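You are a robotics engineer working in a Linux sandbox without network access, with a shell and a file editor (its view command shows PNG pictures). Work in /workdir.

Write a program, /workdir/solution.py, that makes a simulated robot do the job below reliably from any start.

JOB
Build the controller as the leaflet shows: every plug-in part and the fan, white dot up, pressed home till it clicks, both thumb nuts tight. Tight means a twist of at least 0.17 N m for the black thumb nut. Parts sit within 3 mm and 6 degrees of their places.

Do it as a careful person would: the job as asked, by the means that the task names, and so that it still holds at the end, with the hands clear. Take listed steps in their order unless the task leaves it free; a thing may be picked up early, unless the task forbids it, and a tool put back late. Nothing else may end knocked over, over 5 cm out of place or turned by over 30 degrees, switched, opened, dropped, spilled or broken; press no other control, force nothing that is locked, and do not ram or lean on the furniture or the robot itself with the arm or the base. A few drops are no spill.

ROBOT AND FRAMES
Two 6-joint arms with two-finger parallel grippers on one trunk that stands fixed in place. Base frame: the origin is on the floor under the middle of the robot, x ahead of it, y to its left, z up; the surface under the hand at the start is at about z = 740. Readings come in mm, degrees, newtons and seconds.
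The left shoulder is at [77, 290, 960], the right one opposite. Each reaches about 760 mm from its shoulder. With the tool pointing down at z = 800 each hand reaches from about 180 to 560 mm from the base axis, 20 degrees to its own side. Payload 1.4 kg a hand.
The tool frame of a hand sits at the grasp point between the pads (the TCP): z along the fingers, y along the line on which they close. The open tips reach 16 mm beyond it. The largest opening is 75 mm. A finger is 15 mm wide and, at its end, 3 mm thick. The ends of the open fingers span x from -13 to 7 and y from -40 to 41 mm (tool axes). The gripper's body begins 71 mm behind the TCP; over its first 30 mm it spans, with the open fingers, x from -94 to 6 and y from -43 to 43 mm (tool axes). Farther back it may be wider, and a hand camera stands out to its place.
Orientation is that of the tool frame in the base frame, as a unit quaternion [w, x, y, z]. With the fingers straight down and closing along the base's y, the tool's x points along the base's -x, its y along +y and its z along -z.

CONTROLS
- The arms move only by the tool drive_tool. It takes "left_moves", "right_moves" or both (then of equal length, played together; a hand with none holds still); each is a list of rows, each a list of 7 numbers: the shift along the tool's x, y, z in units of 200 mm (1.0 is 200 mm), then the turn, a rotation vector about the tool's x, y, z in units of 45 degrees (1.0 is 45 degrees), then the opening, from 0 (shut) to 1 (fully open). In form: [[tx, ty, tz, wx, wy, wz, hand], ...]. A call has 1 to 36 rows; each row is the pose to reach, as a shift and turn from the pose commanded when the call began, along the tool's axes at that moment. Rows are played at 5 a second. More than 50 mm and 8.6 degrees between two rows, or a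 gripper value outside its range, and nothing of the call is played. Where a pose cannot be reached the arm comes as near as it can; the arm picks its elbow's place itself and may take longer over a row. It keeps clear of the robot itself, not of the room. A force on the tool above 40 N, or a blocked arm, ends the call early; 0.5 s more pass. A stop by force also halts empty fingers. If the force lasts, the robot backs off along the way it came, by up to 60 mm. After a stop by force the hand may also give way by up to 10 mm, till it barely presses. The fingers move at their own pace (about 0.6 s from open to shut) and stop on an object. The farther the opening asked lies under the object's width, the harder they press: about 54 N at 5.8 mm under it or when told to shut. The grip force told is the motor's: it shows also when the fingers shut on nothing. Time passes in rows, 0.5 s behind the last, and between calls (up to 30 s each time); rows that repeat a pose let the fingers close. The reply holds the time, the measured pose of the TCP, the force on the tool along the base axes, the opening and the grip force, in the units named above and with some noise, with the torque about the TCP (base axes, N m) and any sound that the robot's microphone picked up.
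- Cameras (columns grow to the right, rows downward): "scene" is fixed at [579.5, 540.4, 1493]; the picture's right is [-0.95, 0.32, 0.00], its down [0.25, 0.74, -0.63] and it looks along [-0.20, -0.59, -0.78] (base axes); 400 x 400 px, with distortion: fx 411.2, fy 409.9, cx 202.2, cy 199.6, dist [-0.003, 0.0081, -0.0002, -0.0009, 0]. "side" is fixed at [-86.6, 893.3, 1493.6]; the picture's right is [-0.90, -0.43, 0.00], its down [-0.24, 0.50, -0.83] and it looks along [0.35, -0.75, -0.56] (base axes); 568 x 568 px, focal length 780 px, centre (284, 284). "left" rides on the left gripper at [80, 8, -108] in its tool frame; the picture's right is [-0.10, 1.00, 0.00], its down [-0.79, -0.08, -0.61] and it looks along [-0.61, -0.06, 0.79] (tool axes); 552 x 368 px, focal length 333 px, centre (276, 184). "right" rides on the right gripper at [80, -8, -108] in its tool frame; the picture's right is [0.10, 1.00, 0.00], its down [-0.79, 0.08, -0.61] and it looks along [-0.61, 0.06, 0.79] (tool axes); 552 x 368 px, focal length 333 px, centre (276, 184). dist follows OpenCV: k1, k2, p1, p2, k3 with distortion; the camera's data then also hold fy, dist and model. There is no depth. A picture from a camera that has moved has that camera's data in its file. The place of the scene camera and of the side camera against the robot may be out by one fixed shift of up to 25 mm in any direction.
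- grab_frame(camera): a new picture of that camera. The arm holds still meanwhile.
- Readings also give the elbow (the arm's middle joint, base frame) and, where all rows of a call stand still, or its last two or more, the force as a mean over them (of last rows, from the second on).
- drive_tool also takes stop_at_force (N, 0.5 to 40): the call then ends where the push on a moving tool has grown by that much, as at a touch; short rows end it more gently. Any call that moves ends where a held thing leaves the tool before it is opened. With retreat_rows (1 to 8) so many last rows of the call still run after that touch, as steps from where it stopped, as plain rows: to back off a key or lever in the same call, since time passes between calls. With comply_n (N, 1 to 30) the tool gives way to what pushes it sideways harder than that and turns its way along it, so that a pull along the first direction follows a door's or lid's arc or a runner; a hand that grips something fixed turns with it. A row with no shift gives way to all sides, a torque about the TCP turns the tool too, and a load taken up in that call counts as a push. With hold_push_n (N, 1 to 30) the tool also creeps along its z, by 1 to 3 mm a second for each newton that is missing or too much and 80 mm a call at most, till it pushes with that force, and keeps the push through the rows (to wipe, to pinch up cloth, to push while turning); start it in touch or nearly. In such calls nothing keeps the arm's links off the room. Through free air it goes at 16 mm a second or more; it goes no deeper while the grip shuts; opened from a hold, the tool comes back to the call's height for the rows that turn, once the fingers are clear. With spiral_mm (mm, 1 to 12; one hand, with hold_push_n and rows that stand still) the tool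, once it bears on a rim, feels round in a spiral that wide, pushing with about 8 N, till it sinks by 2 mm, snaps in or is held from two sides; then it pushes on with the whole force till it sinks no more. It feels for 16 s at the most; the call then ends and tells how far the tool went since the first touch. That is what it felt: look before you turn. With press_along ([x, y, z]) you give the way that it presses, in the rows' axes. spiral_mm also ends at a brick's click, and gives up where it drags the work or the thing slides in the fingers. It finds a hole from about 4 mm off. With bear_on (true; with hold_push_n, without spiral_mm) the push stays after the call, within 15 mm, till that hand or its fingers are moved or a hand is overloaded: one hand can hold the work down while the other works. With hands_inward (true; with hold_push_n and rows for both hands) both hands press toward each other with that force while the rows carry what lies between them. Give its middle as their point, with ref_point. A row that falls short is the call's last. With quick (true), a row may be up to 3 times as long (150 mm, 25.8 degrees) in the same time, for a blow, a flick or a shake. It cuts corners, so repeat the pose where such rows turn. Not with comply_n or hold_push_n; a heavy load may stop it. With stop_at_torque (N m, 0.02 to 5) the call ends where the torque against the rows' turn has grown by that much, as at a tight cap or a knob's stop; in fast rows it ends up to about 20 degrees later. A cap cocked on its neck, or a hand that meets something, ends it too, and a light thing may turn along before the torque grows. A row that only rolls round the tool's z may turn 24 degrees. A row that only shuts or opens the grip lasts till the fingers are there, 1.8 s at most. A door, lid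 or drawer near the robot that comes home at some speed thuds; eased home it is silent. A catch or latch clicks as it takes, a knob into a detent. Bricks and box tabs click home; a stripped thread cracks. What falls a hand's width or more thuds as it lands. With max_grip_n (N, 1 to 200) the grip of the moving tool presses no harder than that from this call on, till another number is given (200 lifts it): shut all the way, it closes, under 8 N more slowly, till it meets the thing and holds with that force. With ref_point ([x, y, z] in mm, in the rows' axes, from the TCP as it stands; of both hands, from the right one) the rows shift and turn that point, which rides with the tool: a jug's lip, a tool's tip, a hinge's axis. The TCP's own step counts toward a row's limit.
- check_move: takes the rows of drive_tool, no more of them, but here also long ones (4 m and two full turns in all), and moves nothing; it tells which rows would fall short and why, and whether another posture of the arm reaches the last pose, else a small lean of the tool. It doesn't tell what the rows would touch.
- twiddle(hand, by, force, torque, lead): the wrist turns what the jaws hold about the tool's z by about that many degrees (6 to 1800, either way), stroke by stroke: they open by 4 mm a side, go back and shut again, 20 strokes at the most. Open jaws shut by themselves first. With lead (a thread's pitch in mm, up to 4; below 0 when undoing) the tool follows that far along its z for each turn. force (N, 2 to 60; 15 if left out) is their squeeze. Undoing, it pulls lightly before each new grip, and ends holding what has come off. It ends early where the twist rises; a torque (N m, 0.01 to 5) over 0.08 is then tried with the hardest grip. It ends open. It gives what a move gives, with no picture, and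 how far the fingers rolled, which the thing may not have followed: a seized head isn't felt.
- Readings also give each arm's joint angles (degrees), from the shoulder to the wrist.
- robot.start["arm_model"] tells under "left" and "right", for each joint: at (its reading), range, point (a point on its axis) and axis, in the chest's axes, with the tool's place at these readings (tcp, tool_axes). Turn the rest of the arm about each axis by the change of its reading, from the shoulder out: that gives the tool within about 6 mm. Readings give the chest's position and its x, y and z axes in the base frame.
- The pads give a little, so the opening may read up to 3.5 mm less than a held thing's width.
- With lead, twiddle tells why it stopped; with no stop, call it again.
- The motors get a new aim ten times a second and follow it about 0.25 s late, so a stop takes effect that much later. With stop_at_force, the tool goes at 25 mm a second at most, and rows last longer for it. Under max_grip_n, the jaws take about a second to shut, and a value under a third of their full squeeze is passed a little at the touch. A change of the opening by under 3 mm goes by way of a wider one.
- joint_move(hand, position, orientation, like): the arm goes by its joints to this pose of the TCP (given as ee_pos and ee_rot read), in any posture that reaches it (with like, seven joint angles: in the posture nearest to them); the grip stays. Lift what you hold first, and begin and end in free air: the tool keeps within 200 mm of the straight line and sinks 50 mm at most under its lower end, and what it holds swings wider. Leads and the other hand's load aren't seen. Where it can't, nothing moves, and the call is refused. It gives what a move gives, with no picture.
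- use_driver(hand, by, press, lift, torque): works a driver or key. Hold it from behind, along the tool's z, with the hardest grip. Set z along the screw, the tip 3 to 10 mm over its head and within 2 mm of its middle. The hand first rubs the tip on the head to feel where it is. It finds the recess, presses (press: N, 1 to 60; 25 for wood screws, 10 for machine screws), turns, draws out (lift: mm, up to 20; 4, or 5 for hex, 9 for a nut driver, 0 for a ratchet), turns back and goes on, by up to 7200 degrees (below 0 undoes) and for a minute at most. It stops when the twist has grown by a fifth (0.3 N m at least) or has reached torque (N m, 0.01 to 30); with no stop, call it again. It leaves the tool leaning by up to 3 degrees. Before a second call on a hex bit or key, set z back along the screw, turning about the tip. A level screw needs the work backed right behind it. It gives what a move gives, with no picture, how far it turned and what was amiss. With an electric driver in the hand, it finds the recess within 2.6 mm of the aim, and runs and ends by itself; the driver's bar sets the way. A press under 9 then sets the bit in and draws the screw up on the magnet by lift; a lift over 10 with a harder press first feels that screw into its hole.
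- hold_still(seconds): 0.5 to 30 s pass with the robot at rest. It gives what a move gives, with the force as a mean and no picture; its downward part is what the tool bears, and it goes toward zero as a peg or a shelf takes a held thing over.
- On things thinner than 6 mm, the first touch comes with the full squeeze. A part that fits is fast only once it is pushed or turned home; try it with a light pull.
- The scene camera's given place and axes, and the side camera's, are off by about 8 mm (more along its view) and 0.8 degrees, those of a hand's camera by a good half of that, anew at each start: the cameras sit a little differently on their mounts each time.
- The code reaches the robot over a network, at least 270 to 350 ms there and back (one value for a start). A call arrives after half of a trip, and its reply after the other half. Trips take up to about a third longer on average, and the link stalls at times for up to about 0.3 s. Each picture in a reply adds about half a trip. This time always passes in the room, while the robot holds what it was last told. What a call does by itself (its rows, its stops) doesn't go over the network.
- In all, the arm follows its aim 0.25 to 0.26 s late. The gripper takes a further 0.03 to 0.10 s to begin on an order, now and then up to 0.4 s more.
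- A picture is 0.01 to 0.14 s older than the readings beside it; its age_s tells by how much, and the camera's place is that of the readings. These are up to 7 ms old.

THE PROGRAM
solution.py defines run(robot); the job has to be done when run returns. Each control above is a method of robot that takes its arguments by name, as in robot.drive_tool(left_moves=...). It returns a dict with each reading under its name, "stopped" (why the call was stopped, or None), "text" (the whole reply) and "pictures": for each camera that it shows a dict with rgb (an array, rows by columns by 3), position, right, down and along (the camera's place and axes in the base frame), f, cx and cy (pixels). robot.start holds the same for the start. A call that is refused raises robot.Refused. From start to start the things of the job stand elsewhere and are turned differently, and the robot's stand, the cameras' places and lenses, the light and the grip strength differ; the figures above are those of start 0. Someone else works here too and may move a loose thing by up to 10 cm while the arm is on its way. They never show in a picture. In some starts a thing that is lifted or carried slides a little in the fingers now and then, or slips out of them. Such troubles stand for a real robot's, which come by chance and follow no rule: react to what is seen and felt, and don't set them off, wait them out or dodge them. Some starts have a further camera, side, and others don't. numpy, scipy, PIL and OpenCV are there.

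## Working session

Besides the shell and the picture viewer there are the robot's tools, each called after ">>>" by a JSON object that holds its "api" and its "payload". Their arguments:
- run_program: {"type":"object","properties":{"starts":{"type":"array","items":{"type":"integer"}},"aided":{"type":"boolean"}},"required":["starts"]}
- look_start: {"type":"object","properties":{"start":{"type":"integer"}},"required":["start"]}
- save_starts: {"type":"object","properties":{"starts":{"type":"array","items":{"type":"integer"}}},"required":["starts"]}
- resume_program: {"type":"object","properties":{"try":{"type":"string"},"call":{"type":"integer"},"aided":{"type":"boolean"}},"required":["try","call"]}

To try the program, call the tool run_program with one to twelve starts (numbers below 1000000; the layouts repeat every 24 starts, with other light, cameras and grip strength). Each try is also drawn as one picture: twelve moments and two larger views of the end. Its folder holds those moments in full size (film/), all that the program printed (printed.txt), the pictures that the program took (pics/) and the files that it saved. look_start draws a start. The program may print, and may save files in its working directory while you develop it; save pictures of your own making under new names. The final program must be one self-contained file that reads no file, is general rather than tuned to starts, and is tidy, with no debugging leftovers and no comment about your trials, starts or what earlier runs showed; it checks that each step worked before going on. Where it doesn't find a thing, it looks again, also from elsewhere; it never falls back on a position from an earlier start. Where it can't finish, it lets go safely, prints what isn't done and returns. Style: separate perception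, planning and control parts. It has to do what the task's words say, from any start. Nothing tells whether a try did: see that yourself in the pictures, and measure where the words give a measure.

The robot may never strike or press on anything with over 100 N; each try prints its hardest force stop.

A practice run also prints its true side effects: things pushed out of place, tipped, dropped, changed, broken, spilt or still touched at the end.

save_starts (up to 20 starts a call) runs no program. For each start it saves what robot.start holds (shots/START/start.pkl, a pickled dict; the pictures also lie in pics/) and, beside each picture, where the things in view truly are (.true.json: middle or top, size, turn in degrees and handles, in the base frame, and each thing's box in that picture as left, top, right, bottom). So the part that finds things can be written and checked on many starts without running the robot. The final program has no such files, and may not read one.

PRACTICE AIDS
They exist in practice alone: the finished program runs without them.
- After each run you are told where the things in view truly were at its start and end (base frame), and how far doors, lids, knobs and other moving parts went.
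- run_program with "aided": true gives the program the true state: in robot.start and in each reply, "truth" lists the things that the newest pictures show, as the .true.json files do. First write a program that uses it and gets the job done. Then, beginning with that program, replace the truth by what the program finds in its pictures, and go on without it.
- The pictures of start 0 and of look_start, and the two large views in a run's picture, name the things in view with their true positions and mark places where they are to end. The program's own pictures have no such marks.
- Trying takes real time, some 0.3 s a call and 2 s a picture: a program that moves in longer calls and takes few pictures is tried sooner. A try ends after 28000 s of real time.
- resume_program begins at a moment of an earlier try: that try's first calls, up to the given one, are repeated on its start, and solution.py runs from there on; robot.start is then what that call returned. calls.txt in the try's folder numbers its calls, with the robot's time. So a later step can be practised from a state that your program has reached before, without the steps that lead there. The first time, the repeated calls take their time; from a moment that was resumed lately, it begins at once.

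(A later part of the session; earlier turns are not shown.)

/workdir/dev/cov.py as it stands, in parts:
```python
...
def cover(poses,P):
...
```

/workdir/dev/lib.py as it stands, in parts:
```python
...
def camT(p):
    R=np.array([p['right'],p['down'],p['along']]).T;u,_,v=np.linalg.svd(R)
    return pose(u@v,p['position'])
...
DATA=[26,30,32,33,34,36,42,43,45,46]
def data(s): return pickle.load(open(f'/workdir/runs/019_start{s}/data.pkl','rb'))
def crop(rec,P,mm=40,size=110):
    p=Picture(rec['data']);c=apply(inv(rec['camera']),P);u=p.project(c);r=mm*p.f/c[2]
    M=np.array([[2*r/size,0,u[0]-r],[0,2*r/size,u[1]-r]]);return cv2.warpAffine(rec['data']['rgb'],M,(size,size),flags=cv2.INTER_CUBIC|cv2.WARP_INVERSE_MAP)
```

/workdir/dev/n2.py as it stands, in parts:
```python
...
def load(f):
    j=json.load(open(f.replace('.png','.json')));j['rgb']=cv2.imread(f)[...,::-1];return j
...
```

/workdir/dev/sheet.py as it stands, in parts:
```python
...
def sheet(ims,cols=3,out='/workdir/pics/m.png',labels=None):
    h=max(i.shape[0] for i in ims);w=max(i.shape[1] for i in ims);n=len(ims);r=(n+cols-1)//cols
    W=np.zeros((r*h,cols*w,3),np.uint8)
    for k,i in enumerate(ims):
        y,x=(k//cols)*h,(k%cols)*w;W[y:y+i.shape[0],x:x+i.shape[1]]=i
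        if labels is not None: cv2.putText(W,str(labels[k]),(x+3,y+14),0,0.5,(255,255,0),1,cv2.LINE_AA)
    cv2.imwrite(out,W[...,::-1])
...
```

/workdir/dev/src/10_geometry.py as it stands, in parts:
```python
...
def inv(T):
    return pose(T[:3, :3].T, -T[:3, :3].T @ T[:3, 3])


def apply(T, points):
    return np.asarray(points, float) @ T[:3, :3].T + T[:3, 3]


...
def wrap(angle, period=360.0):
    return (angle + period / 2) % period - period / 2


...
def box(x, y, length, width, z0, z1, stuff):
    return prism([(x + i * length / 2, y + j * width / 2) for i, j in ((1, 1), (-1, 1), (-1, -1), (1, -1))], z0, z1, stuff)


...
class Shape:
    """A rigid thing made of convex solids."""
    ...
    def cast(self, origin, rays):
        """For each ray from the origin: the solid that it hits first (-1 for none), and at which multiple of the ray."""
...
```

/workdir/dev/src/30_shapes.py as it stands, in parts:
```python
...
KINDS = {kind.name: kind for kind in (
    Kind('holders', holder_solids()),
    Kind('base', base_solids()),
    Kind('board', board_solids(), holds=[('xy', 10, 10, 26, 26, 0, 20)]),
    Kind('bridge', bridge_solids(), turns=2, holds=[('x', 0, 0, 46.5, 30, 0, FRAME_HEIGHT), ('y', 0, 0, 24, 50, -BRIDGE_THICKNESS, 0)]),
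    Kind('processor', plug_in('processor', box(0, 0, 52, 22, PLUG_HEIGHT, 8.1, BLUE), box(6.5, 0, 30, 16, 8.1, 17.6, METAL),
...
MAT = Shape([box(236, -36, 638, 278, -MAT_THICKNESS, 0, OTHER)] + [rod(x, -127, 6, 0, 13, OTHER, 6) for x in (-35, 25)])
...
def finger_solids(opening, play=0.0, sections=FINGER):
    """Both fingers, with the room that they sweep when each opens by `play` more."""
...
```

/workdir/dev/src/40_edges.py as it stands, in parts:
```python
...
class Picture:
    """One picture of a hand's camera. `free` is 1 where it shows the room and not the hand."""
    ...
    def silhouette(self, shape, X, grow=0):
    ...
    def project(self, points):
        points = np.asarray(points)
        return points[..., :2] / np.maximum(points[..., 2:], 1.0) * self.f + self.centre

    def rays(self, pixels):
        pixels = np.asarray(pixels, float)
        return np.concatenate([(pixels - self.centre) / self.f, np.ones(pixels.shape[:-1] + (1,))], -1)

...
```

```bash
cd /workdir/dev; cat src/70_control.py aid.py tj.py t7.py t10.py sheet.py pr.sh sh.sh
```

```text
# ======================================================================================================================
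# Control
# ======================================================================================================================

class Link:
    """Passes calls to the robot and keeps its latest readings."""

    def __init__(self, robot):
        self.robot, self.reply = robot, robot.start

    def call(self, name, **arguments):
        self.reply = getattr(self.robot, name)(**arguments)
        return self.reply


class Hand:
    """Moves one hand to true poses, by way of its arm's model. `aim` is the pose that the robot was last told."""

    def __init__(self, link, world, name):
        self.link, self.world, self.name, self.arm = link, world, name, world.arms[name]
        self.opening, self.aim = FULL_OPENING, self.reading
        self.reported_mount = camera_mount(name)

    @property
    def reading(self):
        return pose(from_quaternion(self.link.reply[self.name + '_ee_rot']), self.link.reply[self.name + '_ee_pos'])

    @property
    def joints(self):
        return joints_for(self.name, self.reading)

    @property
    def pose(self):
        return self.arm.true_pose(self.joints)

    @property
    def width(self):
        return float(self.link.reply[self.name + '_grip_width'])

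    def reading_at(self, T):
        """What the robot reads when the tool is truly at T."""
        joints = self.arm.joints_for(T)
        return tool_pose(self.name, joints) if joints.any() else self.reading @ inv(self.pose) @ T

    def play(self, aims, **options):
        """Drives through poses as the robot reads them; True if nothing stopped it."""
        for first in range(0, len(aims), 36):
            some, backward = aims[first:first + 36], inv(self.aim)
            rows = [[*(twist(backward @ T) / ([200] * 3 + [45] * 3)).tolist(), self.opening / FULL_OPENING] for T in some]
            reply = self.link.call('drive_tool', **{self.name + '_moves': rows}, **options)
            on_track = not reply['stopped'] and 'hold_push_n' not in options and 'out of reach' not in reply['text']
            self.aim = some[-1] if on_track else self.reading
            if reply['stopped']:
                return False
        return True

    def set_opening(self, opening, **options):
        self.opening = float(np.clip(opening, 0, FULL_OPENING))
        self.play([self.aim], **options)

    def line(self, T, step=25.0, start=None, **options):
        """Moves straight to T. Given the `start` that it was last sent to, it keeps the present trim of its aim."""
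        trim = np.eye(4) if start is None else inv(self.reading_at(start)) @ self.aim
        start = self.arm.true_pose(joints_for(self.name, self.aim)) if start is None else start
        way = twist(inv(start) @ T)
        count = int(max(np.linalg.norm(way[:3]) / step, np.linalg.norm(way[3:]) / 6)) + 1
        return self.play([self.reading_at(blend(start, T, k / count)) @ trim for k in range(1, count + 1)], **options)

    def miss(self, T):
        """How far the tool is from T, in mm; a degree counts as 1.5 mm."""
        return np.linalg.norm(twist(inv(self.pose) @ T) * [1, 1, 1, 1.5, 1.5, 1.5])

    def settle(self, T, tolerance=0.8):
        """Trims the aim till the soft arm has truly come to T."""
        for _ in range(2):
            if not tolerance < self.miss(T) < 12 or not self.play([self.aim @ untwist(0.55 * twist(inv(self.reading) @ self.reading_at(T)))]):
                break
        return self.miss(T)

    def follow(self, postures):
        return self.play([tool_pose(self.name, joints) for joints in postures])

    def relax(self):
        """In free air, a reading far from the aim means that the robot has been told another pose than was thought."""
        lag = twist(inv(self.aim) @ self.reading)
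        if np.linalg.norm(lag[:3]) > 4 or np.linalg.norm(lag[3:]) > 1:
            self.aim = self.reading

    def picture(self, data=None):
        picture = Picture(data or self.link.robot.grab_frame(camera=self.name)['pictures'][self.name])
        picture.hand, picture.opening = self.name, self.width
        picture.joints = joints_for(self.name, picture.camera @ inv(self.reported_mount))
        return picture

    def push(self, force, moves=(np.eye(4),) * 5, **options):
        """Creeps downward till the tool pushes with that force, while it makes small moves (given in the room's frame)."""
        here = self.pose
        backward = inv(self.reading_at(here))
        along = unit((backward @ self.reading_at(shift(z=-5) @ here))[:3, 3])
        aims = [self.aim @ backward @ self.reading_at(move @ here) for move in moves]
        if self.play(aims, hold_push_n=force, press_along=along.tolist(), **options) and 'spiral_mm' not in options:
            self.aim = aims[-1] @ shift(*along * ((inv(aims[-1]) @ self.reading)[:3, 3] @ along + 2))
        return self.link.reply


import pickle, time
np.set_printoptions(precision=2, suppress=True, linewidth=170)
NAMES={'fan bridge':'bridge','main board':'board','controller base':'base','thumb nut':'nut','black fan':'fan','terminal':'terminal','processor':'processor','driver':'driver','fuse':'fuse','spacer':'spacer','relay':'relay'}
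def kind_of(x): return next((v for n,v in NAMES.items() if n in x['name']),None)
def truth_world(W,T):
    for x in T:
        k=KINDS[kind_of(x)];P=flat(0,0,0,x['yaw']);P[:3,3]=np.array(x['centre'])-P[:3,:3]@k.shape.middle
        P[2,3]={'board':758.6,'base':755.8,'bridge':760}.get(k.name,740 if x['foot_top_z'][0]<744 else 749)
        W.put(Thing(k,P),P,spread(1,1,.2,.2,.2,.7))
    if W.one('board'):
        b=W.one('board').pose;P=flat(b[0,3]-40,b[1,3]+237,749,-90);W.put(Thing(KINDS['holders'],P),P,spread(2,2,.01,.01,.01,1))
def brief(r,h):
    t=[l for l in r['text'].splitlines() if not any(l.startswith(k) for k in('left_','right_','chest','clock','truth'))]
    return f"t{r['clock']:.0f} pos{np.array(r[h+'_ee_pos'])} F{np.array(r[h+'_wrist_force'])} T{np.array(r[h+'_ft_torque'])} w{r[h+'_grip_width']} g{r[h+'_finger_force']} {r['stopped']} | "+' '.join(t)[:400]
class Job:
    def __init__(s,robot):
        s.world=World();s.link=Link(robot);s.planner=Planner(s.world);s.hands={h:Hand(s.link,s.world,h) for h in HANDS};s.truth=None
        for h,hand in s.hands.items():
            hand.reported_mount=camera_mount(h)
            hand.arm.eye,sup=locate_camera(Picture(robot.start['pictures'][h]),h,hand.width);print(h,'eye',twist(inv(camera_mount(h))@hand.arm.eye),sup)
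    def look(s,hand,tag=''):
        r=s.link.robot.grab_frame(camera=hand.name);p=hand.picture(r['pictures'][hand.name]);s.truth=r.get('truth')
        d=twist(inv(hand.reading)@tool_pose(hand.name,p.joints))
        fits=s.world.observe(p)
        print(' look',tag,hand.name,d[:3],' '.join(f'{t.kind.name[:4]}:{f.support:.2f}/{f.surprise:.0f}' for t,f in fits.items()))
        return fits
    def true(s,name,near):
        c=[x for x in s.truth or [] if kind_of(x)==name]
        return min(c,key=lambda x:np.linalg.norm(np.array(x['centre'])-near)) if c else None
    def go(s,hand,T,opening=None):
        if opening is not None: hand.opening=opening
        hand.relax();q=hand.arm.joints_for(T);ok=hand.follow(s.planner.route(hand.name,joints_for(hand.name,hand.aim),q,max(hand.opening,hand.width)))
        hand.relax()
        if not ok or hand.miss(T)>6: print('GO',hand.miss(T),brief(s.link.reply,hand.name))
    def park(s,hand):
        T=pose(rz(SIDE[hand.name]*50)@DOWN,[230,SIDE[hand.name]*480,960])
        if hand.miss(T)>60: s.go(hand,T)
    def use(s,name):
        s.park(s.hands[HANDS[1-HANDS.index(name)]]);return s.hands[name]
    def survey(s):
        for h in HANDS:
            hand=s.use(h)
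            for x,y,z,pitch,yaw in((260,330,960,5,0),(420,300,980,-12,10),(400,110,980,-12,-15),(260,110,960,5,-15)):
                s.go(hand,pose(rz(yaw*SIDE[h])@ry(pitch)@DOWN,[x,y*SIDE[h],z]),0);s.look(hand,'survey')
            print(hand.arm.errors)
    def pick(s,tr):
        hand=s.use(tr.hand);th=tr.thing;s.world.put(th,th.pose@tr.take,spread(2,2,.3,.2,.2,3 if not th.kind.round else .01));tool=lambda:th.pose@tr.grasp
        s.go(hand,raised(tool(),HOVER),tr.width+2*FINGER_PLAY);s.look(hand,'pre')
        x=s.true(th.kind.name,th.middle)
        if x: print('  belief-truth',th.middle-x['centre'],wrap(yaw_of(th.pose)-x['yaw'],180))
        hand.line(raised(tool(),14));hand.settle(raised(tool(),14),1)
        hand.line(tool(),8,raised(tool(),14));print('  down',twist(inv(tool())@hand.pose),brief(s.link.reply,tr.hand));hand.settle(tool(),.8)
        at=hand.pose;hand.set_opening(0);print('  shut',tr.width,twist(inv(at)@hand.pose),brief(s.link.reply,tr.hand))
        g=inv(hand.pose)@th.pose;n=inv(tr.grasp);mid=apply(g,th.shape.middle);mid[1]=apply(n,th.shape.middle)[1]
        g[:3,:3]=turn_onto(g[:3,:3]@n[1,:3],[0,1,0])@g[:3,:3];g[:3,3]=mid-g[:3,:3]@th.shape.middle
        th.hand,th.grip,th.grip_doubt=tr.hand,g,spread(1,.4,.7,.8,1,.8,frame=g)
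        hand.line(raised(hand.pose,HOVER));print('  up',brief(s.link.reply,tr.hand))
        return hand
    def hover(s,hand,th,goal,height,sym):
        tool=lambda h:shift(0,0,h)@goal()@sym@inv(th.grip)
        s.go(hand,tool(height+15));hand.line(tool(height));hand.settle(tool(height),1.5)
        for k in range(3):
            g=th.grip;s.look(hand,'hover');print('  grip change',twist(th.grip@inv(g)),'miss',twist(inv(hand.pose)@tool(height)))
            P=hand.pose@th.grip;x=s.true(th.kind.name,P[:3,3])
            if x: print('  belief-truth',apply(P,th.shape.middle)-x['centre'],wrap(yaw_of(P)-x['yaw'],180),x['tilt'],[(n,s.world.one(n).middle-s.true(n,0)['centre']) for n in('base','board') if s.true(n,0) and s.world.one(n) is not th])
            m=hand.miss(tool(height));hand.settle(tool(height),.6)
            if m<1.2: break
        return tool
    def report(s,tag,hand,th,goal):
        print('  '+tag,twist(inv(goal)@hand.pose@th.grip),brief(s.link.reply,hand.name))
    def release(s,hand,tr,up=HOVER):
        hand.set_opening(tr.width+2*FINGER_PLAY);hand.line(raised(hand.pose,up));print('  lag',twist(inv(hand.aim)@hand.reading))
def peck(s,hand,th,G,tool,tip,off=(0,0,0),turning=0):
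    for k in range(12):
        r=0.55*np.sqrt(k);a=k*2.4;D=G@flat(off[0]+r*np.cos(a),off[1]+r*np.sin(a),0,off[2]+turning*r*np.sin(k*1.7))@inv(G)
        T=D@tool(tip+3)
        hand.line(T);hand.settle(T,1.0);at=twist(inv(G)@hand.pose@th.grip)
        hand.push(4,[np.eye(4)]*10);now=twist(inv(G)@hand.pose@th.grip);r=s.link.reply
        print(f'  peck {k} t{r["clock"]:.0f}',at[[0,1,2,5]],now[[0,1,2,5]],r[hand.name+'_wrist_force'],r[hand.name+'_ft_torque'])
        if now[2]<tip-2.5: return True
def run(robot):
    s=resume0(robot);W=s.world;base=W.one('base');nuts=W.of_kind('nut')
    def tell(tag,hand,th,G):
        s.report(tag,hand,th,G)
        T=robot.grab_frame(camera='scene')['truth'];s.truth=T
        x=s.true('nut',G[:3,3]);b=s.true('base',0)
        print('     nut',x and (x['centre'],x['yaw'],x['tilt']),'base',b and (b['centre'],b['yaw']))
    for k,(x,y) in enumerate(POSTS):
        th=nuts.pop();goal=lambda:base.pose@shift(x,y,57.8);tr=s.planner.transfer(th,goal(),25,True);print('== nut',tr.hand,tr.final,tr.grasp[:3,3])
        hand=s.pick(tr)
        G=goal();yaws=np.arange(-360,360,5.);tools=np.array([G@shift(0,0,4)@pose(rz(a))@inv(th.grip) for a in yaws]);ok=np.isfinite(strain(hand.arm.joints_for(tools)))
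        runs=[g for g in np.split(np.arange(len(ok)),np.flatnonzero(np.diff(ok))+1) if ok[g[0]]];g=max(runs,key=len);hi,lo=yaws[g[-1]]-5,yaws[g[0]]+5;print('range',lo,hi)
        tool=s.hover(hand,th,goal,18,pose(rz(hi)));G=goal()
        for off in(((2,0,0),(-1,2,0),(0,-2.5,0),(-2,-1,0),(0,0,0)) if k==0 else ((0,0,0),)):
            T=shift(*off)@tool(17.5);hand.line(T);hand.settle(T,1.5);hand.push(5,spiral_mm=4);s.report('spiral',hand,th,G@pose(rz(hi)))
        if (hand.pose@th.grip)[2,3]-G[2,3]>12: peck(s,hand,th,G@pose(rz(hi)),tool,14.5)
        hand.push(3);tell('on',hand,th,G)
        if (hand.pose@th.grip)[2,3]-G[2,3]>12: return
        grip=th.grip;z=(hand.pose@grip)[2,3]-G[2,3];centre=(inv(G)@hand.pose@grip)[:2,3]
        at=lambda a,z:G@shift(*centre,z)@pose(rz(a))@inv(grip)
        for j in range(16):
            n=int((hi-lo)/8)+1;A=np.linspace(hi,lo,n+1)
            hand.opening=0
            ok=hand.play([hand.reading_at(at(a,z-(hi-a)/360-(1.5 if j==0 else 0))) for a in A[1:]],stop_at_torque=0.12)
            z-=(hi-lo)/360;tell(f'stroke {j} z{z:.1f}',hand,th,G)
            if not ok or hand.width<5: break
            hand.opening=33;B=np.linspace(lo,hi,int((hi-lo)/20)+2)
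            rows=[hand.reading_at(at(lo,z))]*2+[hand.reading_at(at(a,z)) for a in B[1:]]
            try: hand.play(rows)
            except robot.Refused as e: print(e);hand.play(rows,quick=True)
            hand.settle(at(hi,z),1);b=twist(inv(at(hi,z))@hand.pose)
            hand.set_opening(0);print('     back',b[:3],'shut',twist(inv(at(hi,z))@hand.pose)[:3],hand.width)
        if hand.width<5: return
        a=yaw_of(inv(G)@hand.pose@grip);a=lo+(a-lo+20)%360-20
        if a-lo<60:
            hand.opening=33;hand.play([hand.aim]*2+[hand.reading_at(at(b,z)) for b in np.linspace(a,hi,30)]);hand.set_opening(0);a=hi
        for j in range(14 if k==0 else 5):
            a-=3;hand.play([hand.reading_at(at(a,z))]*3);tell(f'tight {a:.0f}',hand,th,G)
        s.release(hand,tr);W.put(th,G,spread(1,1,2,1,1,2));s.look(hand,'after');print('  seated',twist(inv(G)@th.pose));W.attach(th,base,inv(base.pose)@th.pose)
SURVEY=((220,230,970,5,5),(300,200,990,0,45),(470,320,960,-27,0),(460,240,950,-10,30),(450,160,950,-7,20),(270,80,950,15,20))
def run(robot):
    import sys;sys.stdout=open('log.txt','w')
    s=Job(robot);W=s.world;T=robot.start['truth'];truth_world(W,T);recs=[]
    lf=Shape([Solid(*[[(x,y,z) for y,z in((150,-9),(290,255),(370,-9))] for x in(15,455)],WHITE)]);W.fixtures.append((lf,W.one('holders').pose))
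    def shot(hand,tag):
        r=robot.grab_frame(camera=hand.name);d=r['pictures'][hand.name];p=hand.picture(d);fits=W.observe(p)
        recs.append(dict(hand=hand.name,data=d,opening=hand.width,camera=p.camera,tag=tag,truth=r.get('truth')))
        print(tag,hand.name,' '.join(f'{t.kind.name[:4]}:{f.support:.2f}' for t,f in fits.items()),flush=True)
    try:
        for h in HANDS:
            hand=s.use(h)
            for x,y,z,pitch,yaw in SURVEY:
                s.go(hand,pose(rz(yaw*SIDE[h])@ry(pitch)@DOWN,[x,y*SIDE[h],z]),0);shot(hand,'survey')
        last='right'
        for th in sorted([t for t in W.things if t.kind.colour is not None],key=lambda t:t.pose[1,3]):
            cams=[]
            for k in range(2):
                h,tool=s.planner.viewpoint(th.middle,190,earlier=cams,prefer=last)
                if h is None: print('no view',th.kind.name,th.middle);continue
                last=h;hand=s.use(h);s.go(hand,tool,0);shot(hand,(th.kind.name,th.middle.round().tolist()));cams.append(recs[-1]['camera'])
    finally:
        pickle.dump(dict(start={k:v for k,v in robot.start.items()},recs=recs,world=[(t.kind.name,t.pose) for t in W.things],arms={h:(a.errors,a.eye) for h,a in W.arms.items()}),open('data.pkl','wb'))
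import sys,pickle,cv2,numpy as np
def sheet(ims,cols=3,out='/workdir/pics/m.png',labels=None):
    h=max(i.shape[0] for i in ims);w=max(i.shape[1] for i in ims);n=len(ims);r=(n+cols-1)//cols
    W=np.zeros((r*h,cols*w,3),np.uint8)
    for k,i in enumerate(ims):
        y,x=(k//cols)*h,(k%cols)*w;W[y:y+i.shape[0],x:x+i.shape[1]]=i
        if labels is not None: cv2.putText(W,str(labels[k]),(x+3,y+14),0,0.5,(255,255,0),1,cv2.LINE_AA)
    cv2.imwrite(out,W[...,::-1])
if __name__=='__main__':
    L=pickle.load(open(sys.argv[1]+'/log.pkl','rb'));ids=[int(a) for a in sys.argv[3:]]
    s=float(sys.argv[2])
    sheet([cv2.resize(L[i]['pic']['rgb'],None,fx=s,fy=s,interpolation=cv2.INTER_CUBIC) for i in ids],max(1,int(1700/552/s)),labels=[f"{i} {L[i]['tag']}" for i in ids])
#!/bin/bash
sed -E "s/(left|right) joints allow a turn about the tool's z of: \[[^]]*\]//g; s/stops so far: [0-9]+, the hardest at [0-9]+ N//; s/; the commanded pose is now the measured one//g; s/'(name|size)': [^,]*(, [0-9.]+, [0-9.]+\])?, //g; s/(stopped in row.*)(\|.*)stopped in row.*/\1\2/; s/stopped in row [0-9]+ \([a-z]+ hand\): //g; s/it sank and bears again, or is held from two sides/SANK/; s/the (left|right) tool went since the first touch/went/; s/\| +$//; s/ +/ /g" /workdir/runs/$1/printed.txt
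#!/bin/bash
/workdir/dev/pr.sh $1 | sed -E 's/pos\[[^]]*\]//; s/ base \(\[411.0, -73.0, 788.0\], -90.0\)//; s/ (None|\|) *$//' | grep -v -E 'look|grip ch|belief' | cut -c1-${2:-190} | awk '/^ nut/{printf "%s", $0; next} /^ back/{printf "%s", $0; next} {printf "\n%s", $0}'
```

```bash
cd /workdir; export PYTHONPATH=/workdir/dev; rm -f pics/m.png; cat > dev/d0.py <<'E'
from lib import *
D=data(int(sys.argv[1]))
ims=[r['data']['rgb'] for r in D['recs'] if r['tag']=='survey']
sheet(ims,3,labels=list(range(12)))
print(D['start'].keys()); print({k:v['rgb'].shape for k,v in D['start']['pictures'].items()})
for x in D['start']['truth']: print({k:v for k,v in x.items() if k not in('box','boxes')})
E
python3 dev/d0.py 32
```

```text
Traceback (most recent call last):
  File "/workdir/dev/d0.py", line 1, in <module>
    from lib import *
  File "/workdir/dev/lib.py", line 2, in <module>
    for _f in sorted(glob.glob('/workdir/dev/src/*.py')): exec(compile(open(_f).read(),_f,'exec'))
                                                          ~~~~^^^^^^^^^^^^^^^^^^^^^^^^^^^^^^^^^^^^
  File "/workdir/dev/src/00_head.py", line 9, in <module>
    import cv2
ModuleNotFoundError: No module named 'cv2'
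```

View /workdir/pics/m.png

```text
The path /workdir/pics/m.png does not exist. Please provide a valid path.
```

```bash
cd /workdir; echo $PYTHONPATH; python3 dev/d0.py 32
```

```text
dict_keys(['stopped', 'text', 'clock', 'left_ee_pos', 'left_ee_rot', 'left_wrist_force', 'left_ft_torque', 'left_grip_width', 'left_finger_force', 'left_joint angles', 'left_elbow', 'right_ee_pos', 'right_ee_rot', 'right_wrist_force', 'right_ft_torque', 'right_grip_width', 'right_finger_force', 'right_joint angles', 'right_elbow', 'chest position', 'chest axes', 'truth', 'pictures', 'arm_model'])
{'scene': (400, 400, 3), 'right': (368, 552, 3), 'left': (368, 552, 3), 'side': (568, 568, 3)}
{'name': 'grey controller base', 'centre': [461.0, -73.0, 788.0], 'size': [216.0, 126.0, 79.0], 'yaw': -90.0, 'tilt': 0, 'foot_top_z': [749.0, 828.0]}
{'name': 'green main board', 'centre': [601.0, -105.0, 768.0], 'size': [204.0, 112.0, 22.0], 'yaw': -90.0, 'tilt': 0, 'foot_top_z': [757.0, 779.0]}
{'name': 'white spacer', 'centre': [368.0, -103.0, 762.0], 'size': [14.0, 14.0, 44.0], 'yaw': 6.0, 'tilt': 0, 'foot_top_z': [740.0, 784.0]}
{'name': 'white spacer', 'centre': [336.0, -219.0, 762.0], 'size': [14.0, 14.0, 44.0], 'yaw': 22.0, 'tilt': 0, 'foot_top_z': [740.0, 784.0]}
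{'name': 'grey fan bridge', 'centre': [427.0, -309.0, 761.0], 'size': [204.0, 50.0, 9.0], 'yaw': -90.0, 'tilt': 0, 'foot_top_z': [757.0, 766.0]}
{'name': 'processor module', 'centre': [620.0, 150.0, 758.0], 'size': [52.0, 22.0, 17.0], 'yaw': -90.0, 'tilt': 0, 'foot_top_z': [749.0, 767.0]}
{'name': 'purple driver module', 'centre': [708.0, 47.0, 750.0], 'size': [16.0, 22.0, 20.0], 'yaw': -9.0, 'tilt': 180, 'foot_top_z': [740.0, 759.0]}
{'name': 'purple driver module', 'centre': [326.0, -84.0, 750.0], 'size': [16.0, 22.0, 20.0], 'yaw': 175.0, 'tilt': 0, 'foot_top_z': [740.0, 759.0]}
{'name': 'purple driver module', 'centre': [390.0, 131.0, 759.0], 'size': [16.0, 22.0, 20.0], 'yaw': 151.0, 'tilt': 0, 'foot_top_z': [749.0, 768.0]}
{'name': 'yellow relay', 'centre': [404.0, 85.0, 760.0], 'size': [19.0, 16.0, 22.0], 'yaw': -36.0, 'tilt': 0, 'foot_top_z': [749.0, 771.0]}
{'name': 'red fuse', 'centre': [411.0, 235.0, 743.0], 'size': [19.0, 6.0, 20.0], 'yaw': 178.0, 'tilt': 90, 'foot_top_z': [740.0, 746.0]}
{'name': 'orange terminal', 'centre': [338.0, -158.0, 751.0], 'size': [16.0, 13.0, 22.0], 'yaw': 35.0, 'tilt': 0, 'foot_top_z': [740.0, 761.0]}
{'name': 'orange terminal', 'centre': [310.0, 95.0, 751.0], 'size': [16.0, 13.0, 22.0], 'yaw': 29.0, 'tilt': 0, 'foot_top_z': [740.0, 761.0]}
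{'name': 'black thumb nut', 'centre': [716.0, -354.0, 747.0], 'size': [25.0, 25.0, 14.0], 'yaw': -96.0, 'tilt': 0, 'foot_top_z': [740.0, 754.0]}
{'name': 'black thumb nut', 'centre': [532.0, -369.0, 756.0], 'size': [25.0, 25.0, 14.0], 'yaw': 130.0, 'tilt': 0, 'foot_top_z': [749.0, 763.0]}
{'name': 'black fan', 'centre': [530.0, -310.0, 759.0], 'size': [40.0, 40.0, 20.0], 'yaw': -90.0, 'tilt': 0, 'foot_top_z': [749.0, 769.0]}
```

View /workdir/pics/m.png

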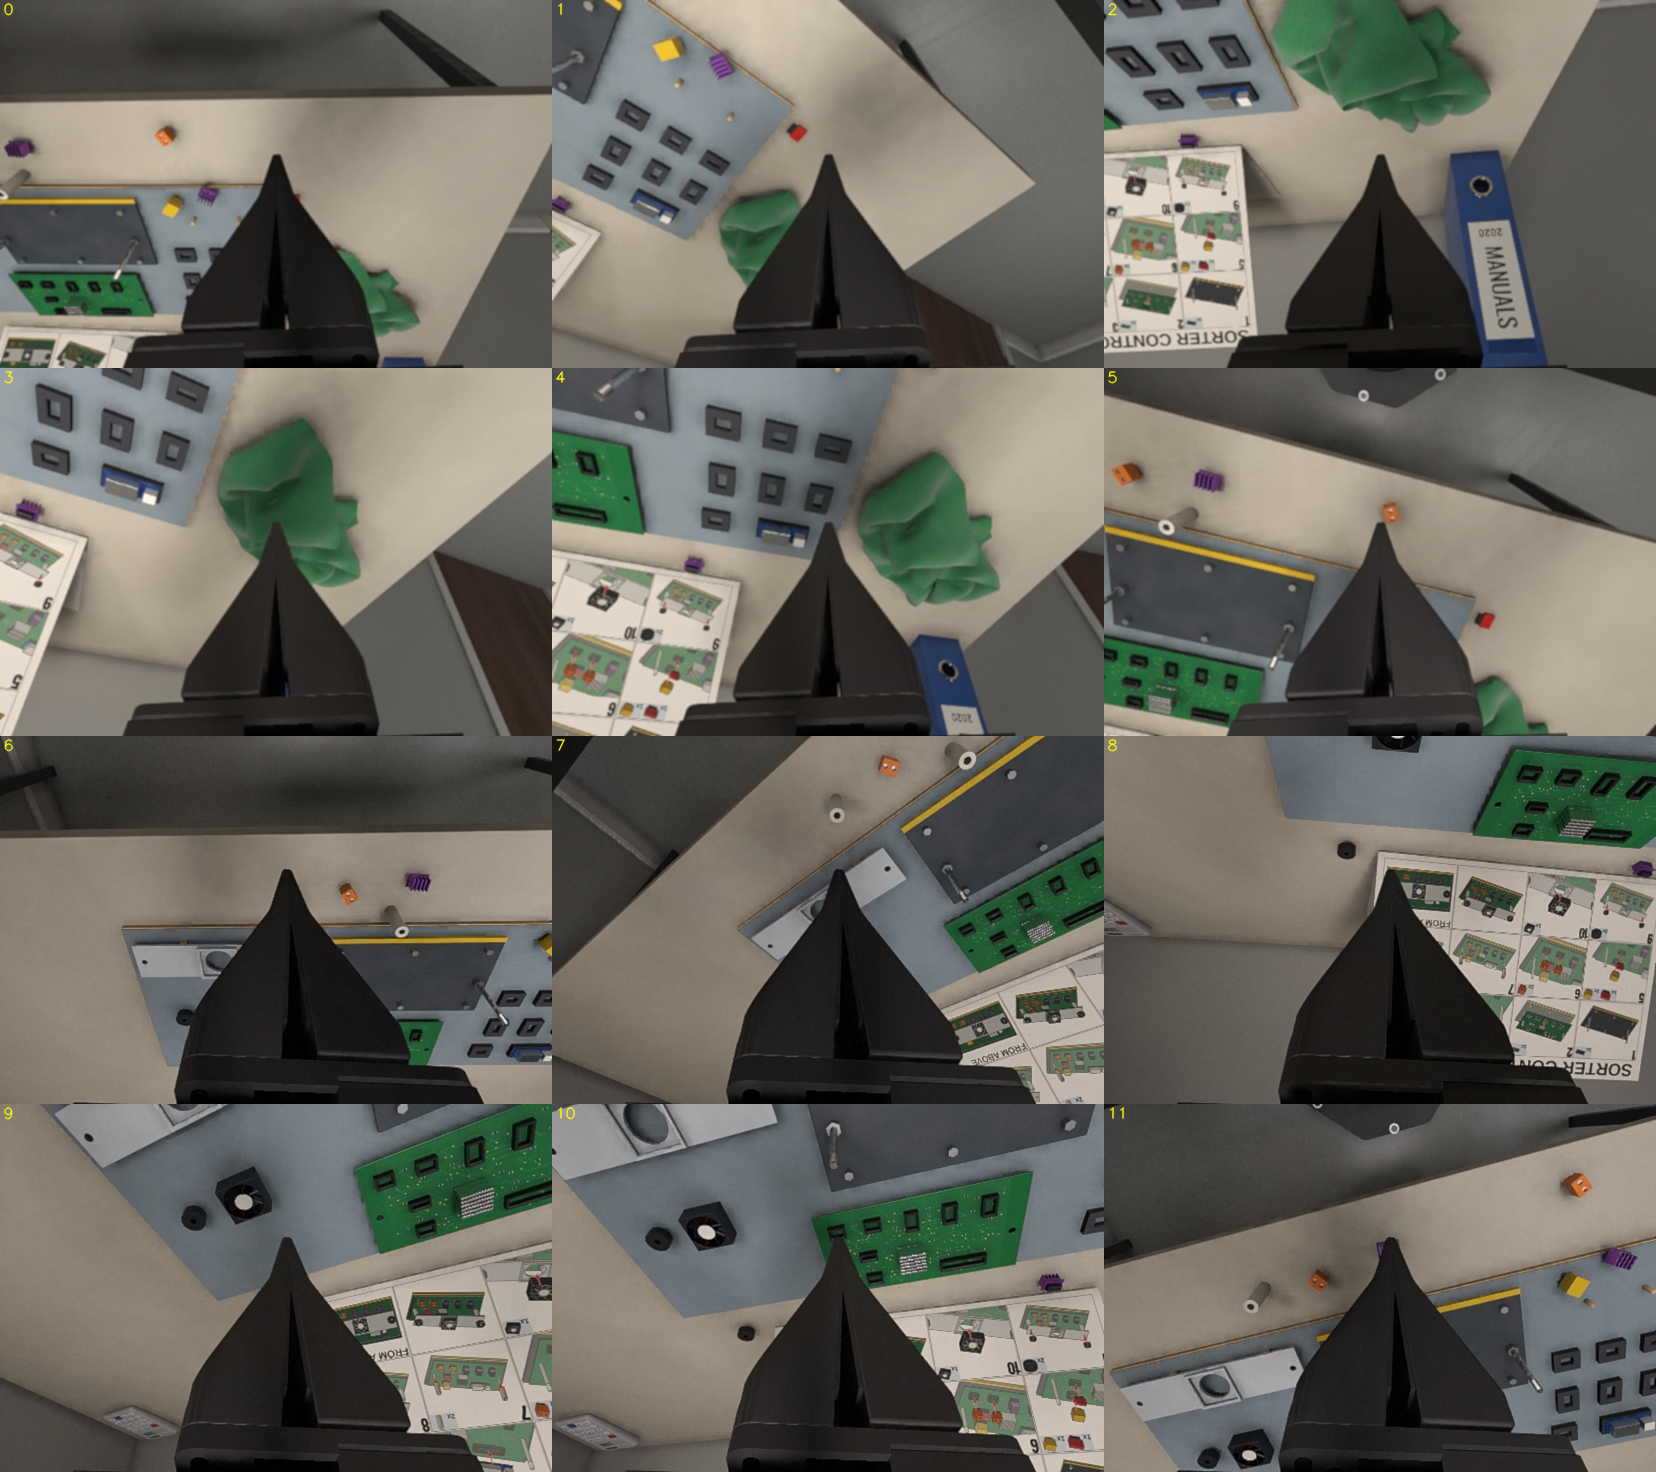

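```bash
cd /workdir; rm -f pics/m.png; cat > dev/d0.py <<'E'
from lib import *
ims=[];lab=[]
for s in (32,42,45):
    D=data(s)
    for r in D['recs']:
        if r['tag']!='survey':
            ims.append(crop(r,np.array(r['tag'][1]),36,128));lab.append(f"{s} {r['tag'][0][:4]}")
sheet(ims,13,labels=lab)
E
python3 dev/d0.py
```

```text
(no output)
```

View /workdir/pics/m.png

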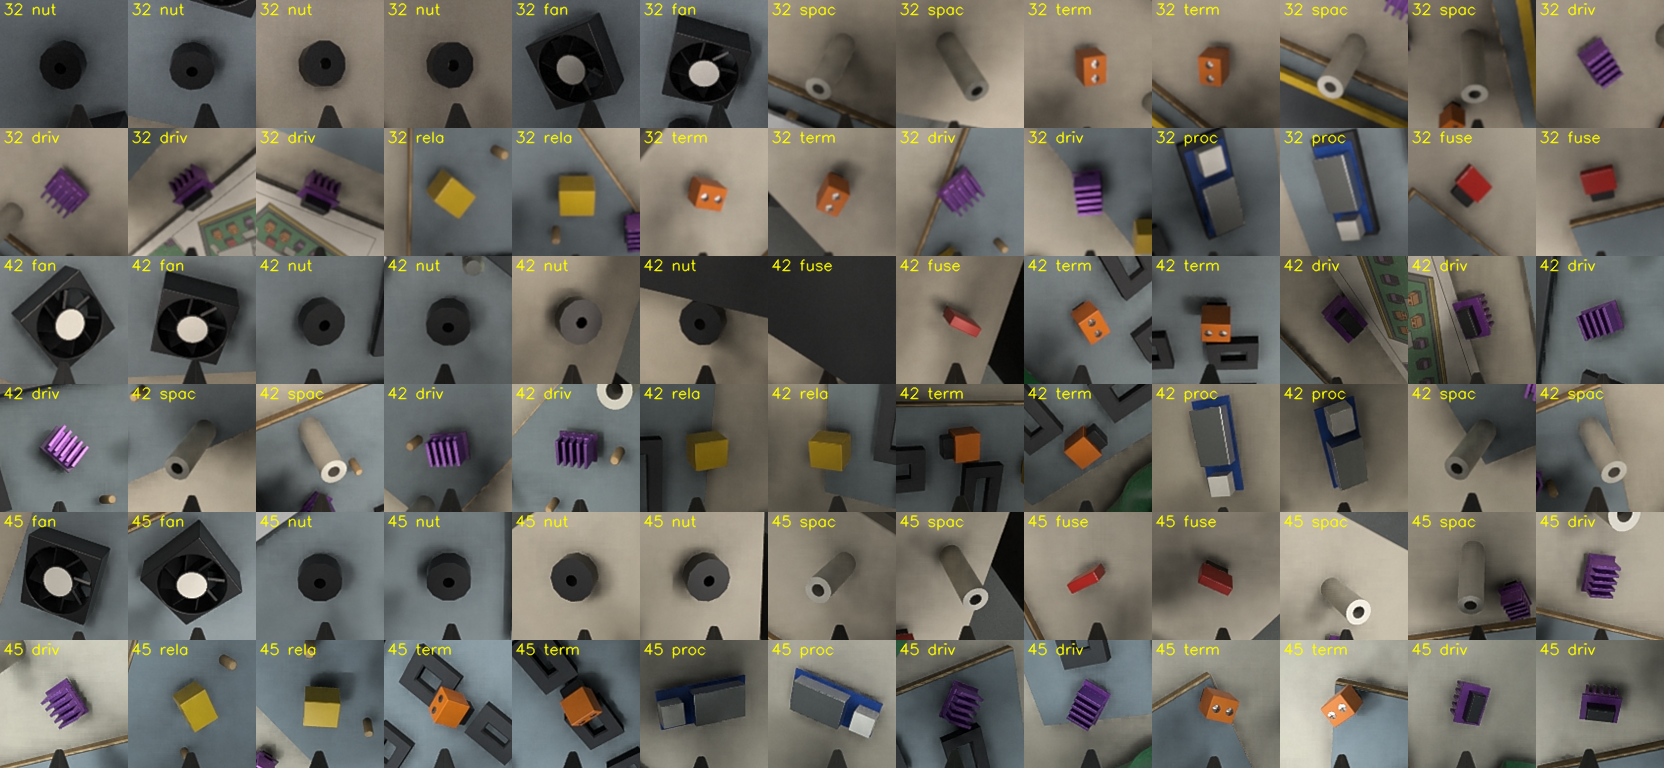

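```bash
cd /workdir; rm -f pics/m.png; ls shots | tr '\n' ' '; cat > dev/d0.py <<'E'
from lib import *
ims=[];lab=[]
for s in range(24):
    S=pickle.load(open(f'shots/{s}/start.pkl','rb'));p=S['pictures']['scene']
    C=camT(p);xs=np.arange(1000,100,-3.);ys=np.arange(650,-650,-3.)
    G=np.stack([*np.meshgrid(xs,ys,indexing='ij'),np.full((len(xs),len(ys)),745)],-1)
    c=apply(inv(C),G);u=c[...,:2]/c[...,2:]*p['f']+[p['cx'],p['cy']]
    ims.append(cv2.remap(p['rgb'],u[...,0].astype('f'),u[...,1].astype('f'),cv2.INTER_CUBIC));lab.append(s)
sheet(ims,4,labels=lab)
E
python3 dev/d0.py
```

```text
0 1 10 11 12 13 14 15 16 17 18 19 2 20 21 22 23 3 4 5 6 7 8 9 
```

View /workdir/pics/m.png

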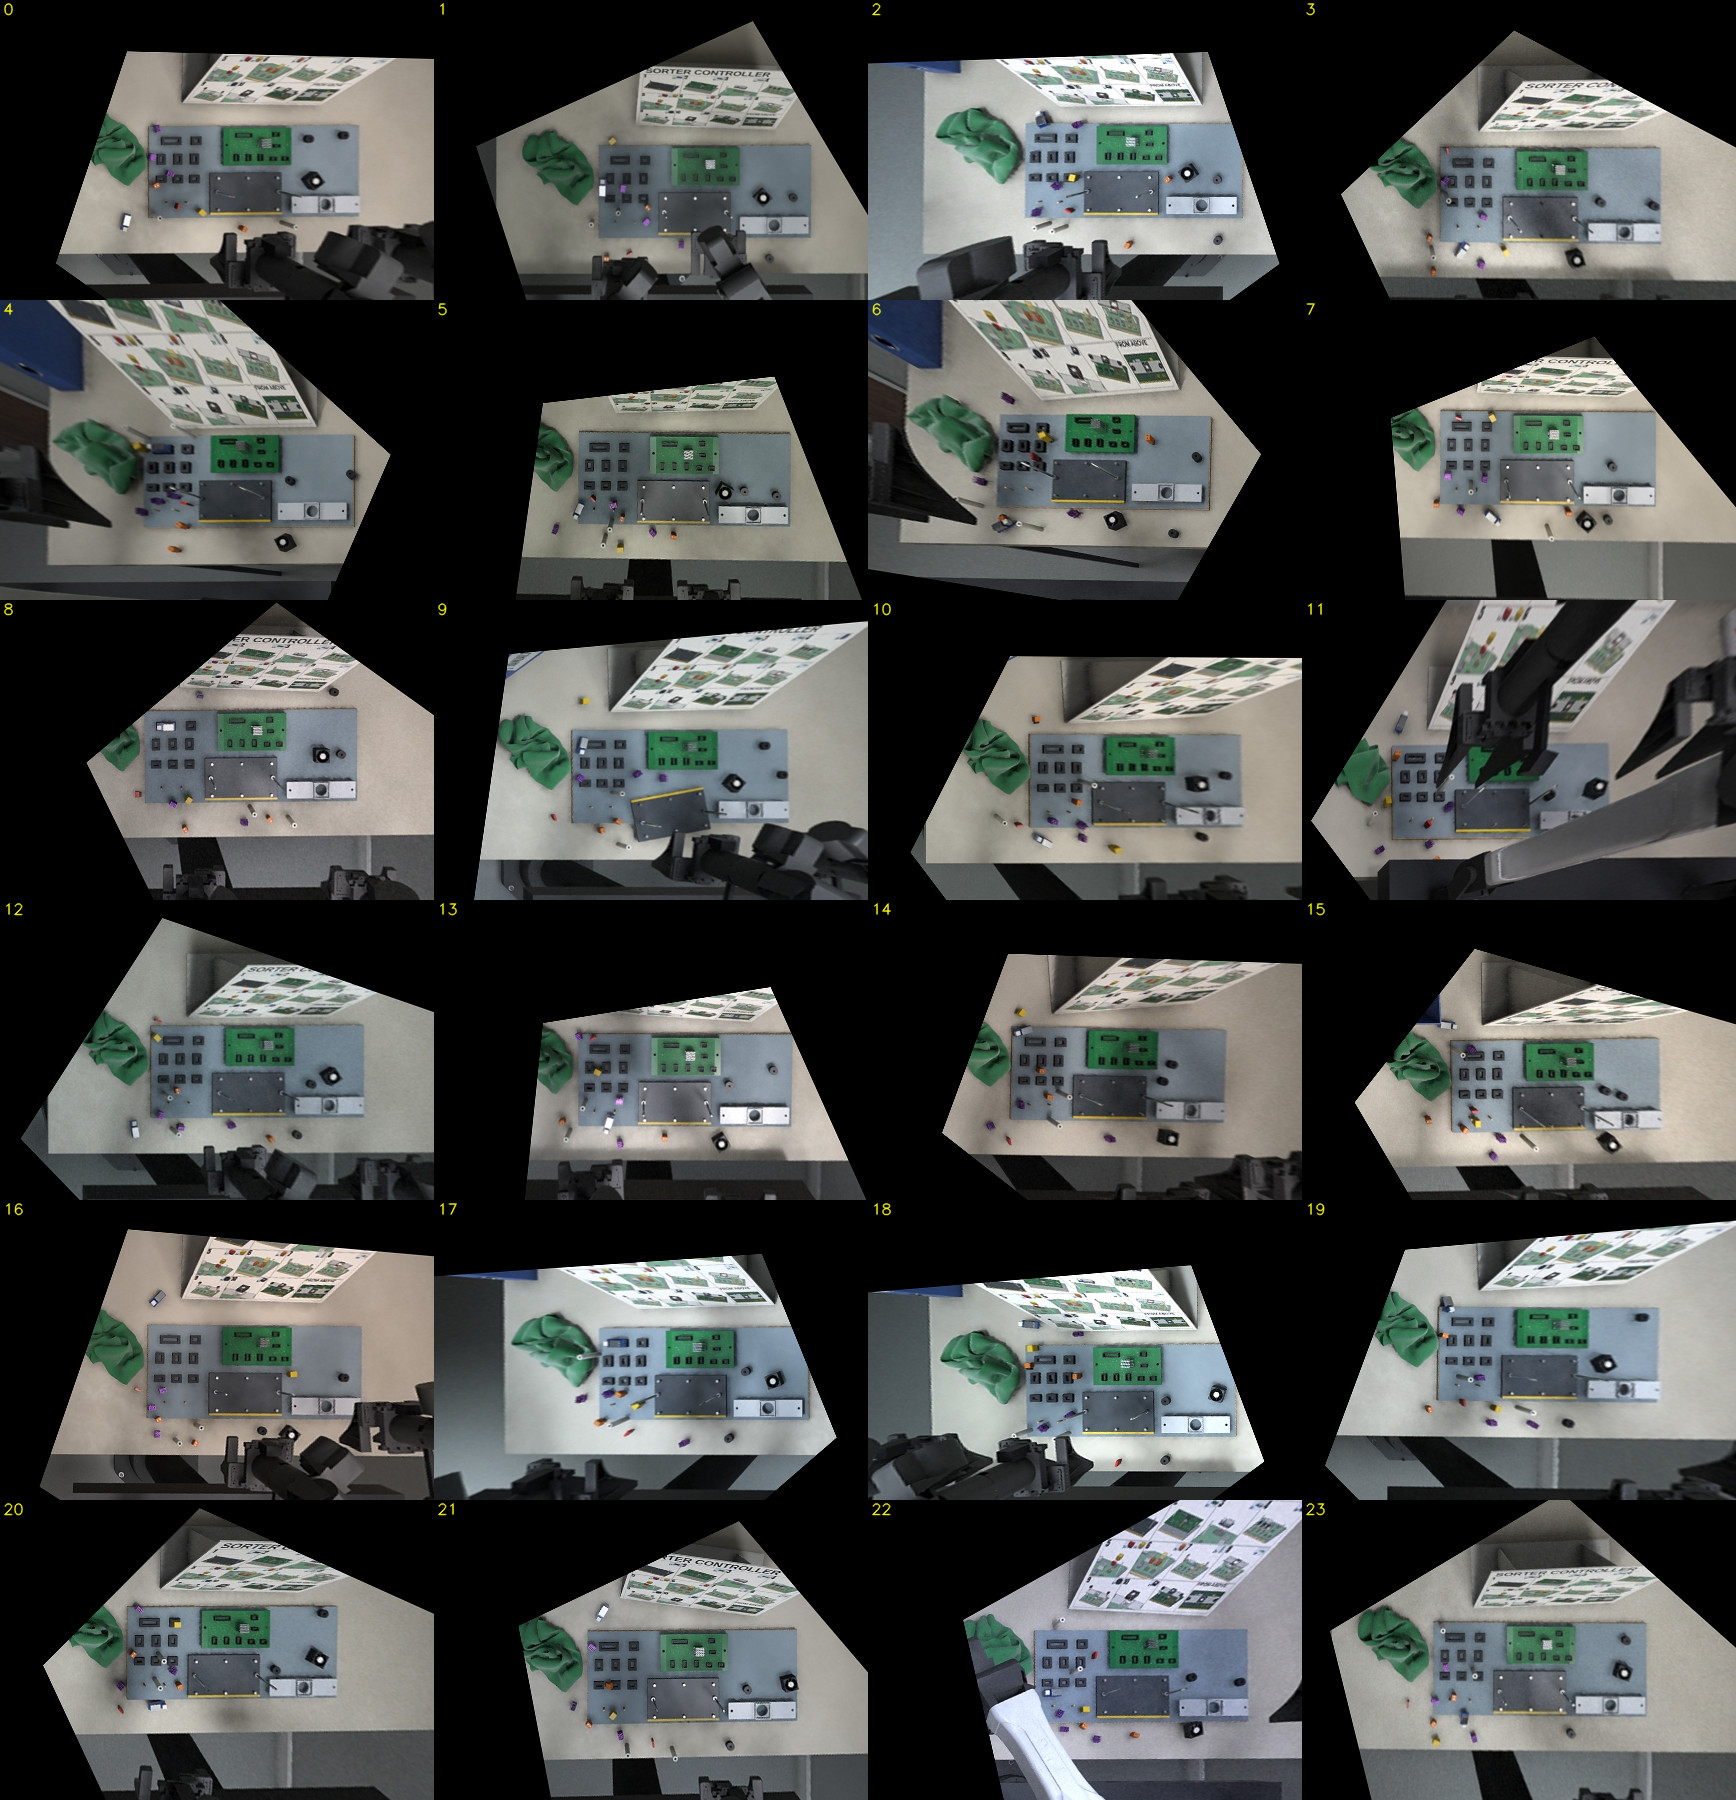

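```bash
cd /workdir; rm -f pics/m.png; cat > dev/d1.py <<'E'
from lib import *
S={}
def add(k,v): S.setdefault(k,[]).append(v)
for s in DATA:
    D=data(s);T=D['start']['truth']
    for r in D['recs']:
        p=Picture(r['data']);C=r['camera'];eye=D['arms'][r['hand']][1]
        p.free[int(p.project(apply(inv(eye),[-88,0,-53]))[1]):]=0;p.cover(Shape(finger_solids(r['opening'])),inv(eye),4)
        L=np.log(p.smooth+10);allm=np.zeros((368,552),bool)
        for n,P in D['world']:
            k=KINDS[n];allm|=p.silhouette(k.shape,inv(C)@P,6)
            if n=='holders': H=P
            if k.colour is None or r['tag']=='survey' or r['tag'][0]!=n or np.linalg.norm(apply(P,k.shape.middle)-r['tag'][1])>5: continue
            m=p.silhouette(k.shape,inv(C)@P);ys,xs=np.nonzero(m);X=inv(C)@P
            so,_=k.shape.cast(inv(X)[:3,3],p.rays(np.c_[xs,ys])@X[:3,:3]);lab=np.full((368,552),-1);lab[ys,xs]=k.shape.stuff[so]
            for st in np.unique(lab[lab>0]):
                mm=cv2.erode((lab==st).astype(np.uint8),np.ones((3,3)))>0
                if mm.sum()>10: add((n,st),L[mm&(p.free>0)])
        mat=p.silhouette(Shape([MAT.solids[0]]),inv(C)@H);mat=cv2.erode(mat.astype(np.uint8),np.ones((25,25)))>0
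        add(('mat',0),L[mat&~allm&(p.free>0)][::50])
        tb=p.silhouette(Shape([box(240,0,90,700,739,740,0)]),inv(C))&~p.silhouette(MAT,inv(C)@H,10);add(('table',0),L[tb&~allm&(p.free>0)][::50])
im=np.zeros((900,900,3),np.uint8)
A=np.array([[1,-.5,-.5],[0,.866,-.866]]).T
for k,v in S.items():
    L=np.vstack(v);c=L@A;h=np.degrees(np.arctan2(c[:,1],c[:,0]));sat=np.hypot(*c.T);m=np.degrees(np.arctan2(*np.median(c,0)[::-1]))
    print(k,len(L),'hue',np.percentile(m+wrap(h-m),[2,10,50,90,98]).round(),'sat',np.percentile(sat,[2,10,50,90,98]),'lum',np.percentile(np.exp(L.mean(1))-10,[2,10,50,90,98]).round())
    i=np.random.permutation(len(L))[:4000];u=(450+c[i]*[200,-200]).astype(int).clip(0,899);im[u[:,1],u[:,0]]=np.clip((np.exp(L[i])-10)*1.3+25,0,255)
sheet([im],1)
E
python3 dev/d1.py
```

```text
('mat', 0) 178456 hue [-321. -184. -162. -155. -152.] sat [0.04 0.05 0.13 0.21 0.24] lum [ 56.  85. 122. 158. 175.]
('table', 0) 111645 hue [ 30.  37.  58. 174. 200.] sat [0.02 0.03 0.06 0.16 0.19] lum [ 12.  57. 133. 186. 213.]
('nut', np.int64(2)) 57106 hue [-320. -240. -145.   18.   31.] sat [0.01 0.02 0.05 0.15 0.19] lum [19. 28. 40. 65. 78.]
('nut', np.int64(11)) 2180 hue [-294. -247. -126.   31.   56.] sat [0.01 0.02 0.06 0.14 0.19] lum [ 0.  1.  4. 10. 13.]
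('fan', np.int64(2)) 104191 hue [-324. -306. -152.   -1.   29.] sat [0.01 0.02 0.08 0.23 0.24] lum [  2.   6.  32.  99. 137.]
('fan', np.int64(5)) 11564 hue [ 29.  33.  58. 200. 203.] sat [0.01 0.01 0.08 0.23 0.24] lum [100. 116. 203. 235. 253.]
('terminal', np.int64(7)) 30950 hue [ 22.  26.  32.  38. 201.] sat [0.11 0.36 0.88 1.23 1.42] lum [ 35.  51.  83. 130. 184.]
('driver', np.int64(9)) 65979 hue [-157.  -89.  -78.  -64.   50.] sat [0.08 0.22 0.54 0.83 1.07] lum [ 13.  24.  63. 112. 181.]
('relay', np.int64(6)) 25929 hue [47. 49. 53. 55. 55.] sat [0.5  0.72 1.09 1.47 1.61] lum [ 26.  47.  80. 130. 143.]
('fuse', np.int64(2)) 632 hue [-133.   -7.   33.  117.  193.] sat [0.01 0.03 0.08 0.36 1.19] lum [ 7. 10. 21. 51. 56.]
('fuse', np.int64(8)) 11295 hue [-4.  0.  4. 10. 38.] sat [0.02 0.44 0.94 1.27 1.36] lum [ 24.  34.  55.  90. 112.]
('spacer', np.int64(5)) 51677 hue [ 32.  38.  53. 171. 191.] sat [0.02 0.04 0.1  0.18 0.21] lum [ 46.  65.  96. 164. 222.]
('spacer', np.int64(11)) 2337 hue [ 27.  36.  54. 179. 190.] sat [0.01 0.03 0.11 0.17 0.21] lum [ 11.  19.  44.  84. 142.]
('processor', np.int64(4)) 45686 hue [-323. -305. -177. -142. -103.] sat [0.   0.02 0.06 0.21 0.83] lum [ 34.  58. 100. 232. 255.]
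('processor', np.int64(10)) 13057 hue [-170. -153. -144. -139. -135.] sat [0.05 0.2  0.71 0.96 1.07] lum [ 18.  31.  63. 103. 121.]
('relay', np.int64(2)) 179 hue [ 45.  51.  61. 118. 164.] sat [0.02 0.03 0.13 0.62 0.82] lum [11. 15. 23. 57. 83.]
('driver', np.int64(2)) 284 hue [-66. -63. -50.  49.  53.] sat [0.12 0.13 0.27 0.61 0.74] lum [11. 18. 41. 85. 86.]
('terminal', np.int64(2)) 59 hue [-6.  6. 21. 28. 69.] sat [0.01 0.02 0.29 0.59 0.67] lum [ 3.  4.  8. 14. 19.]
```

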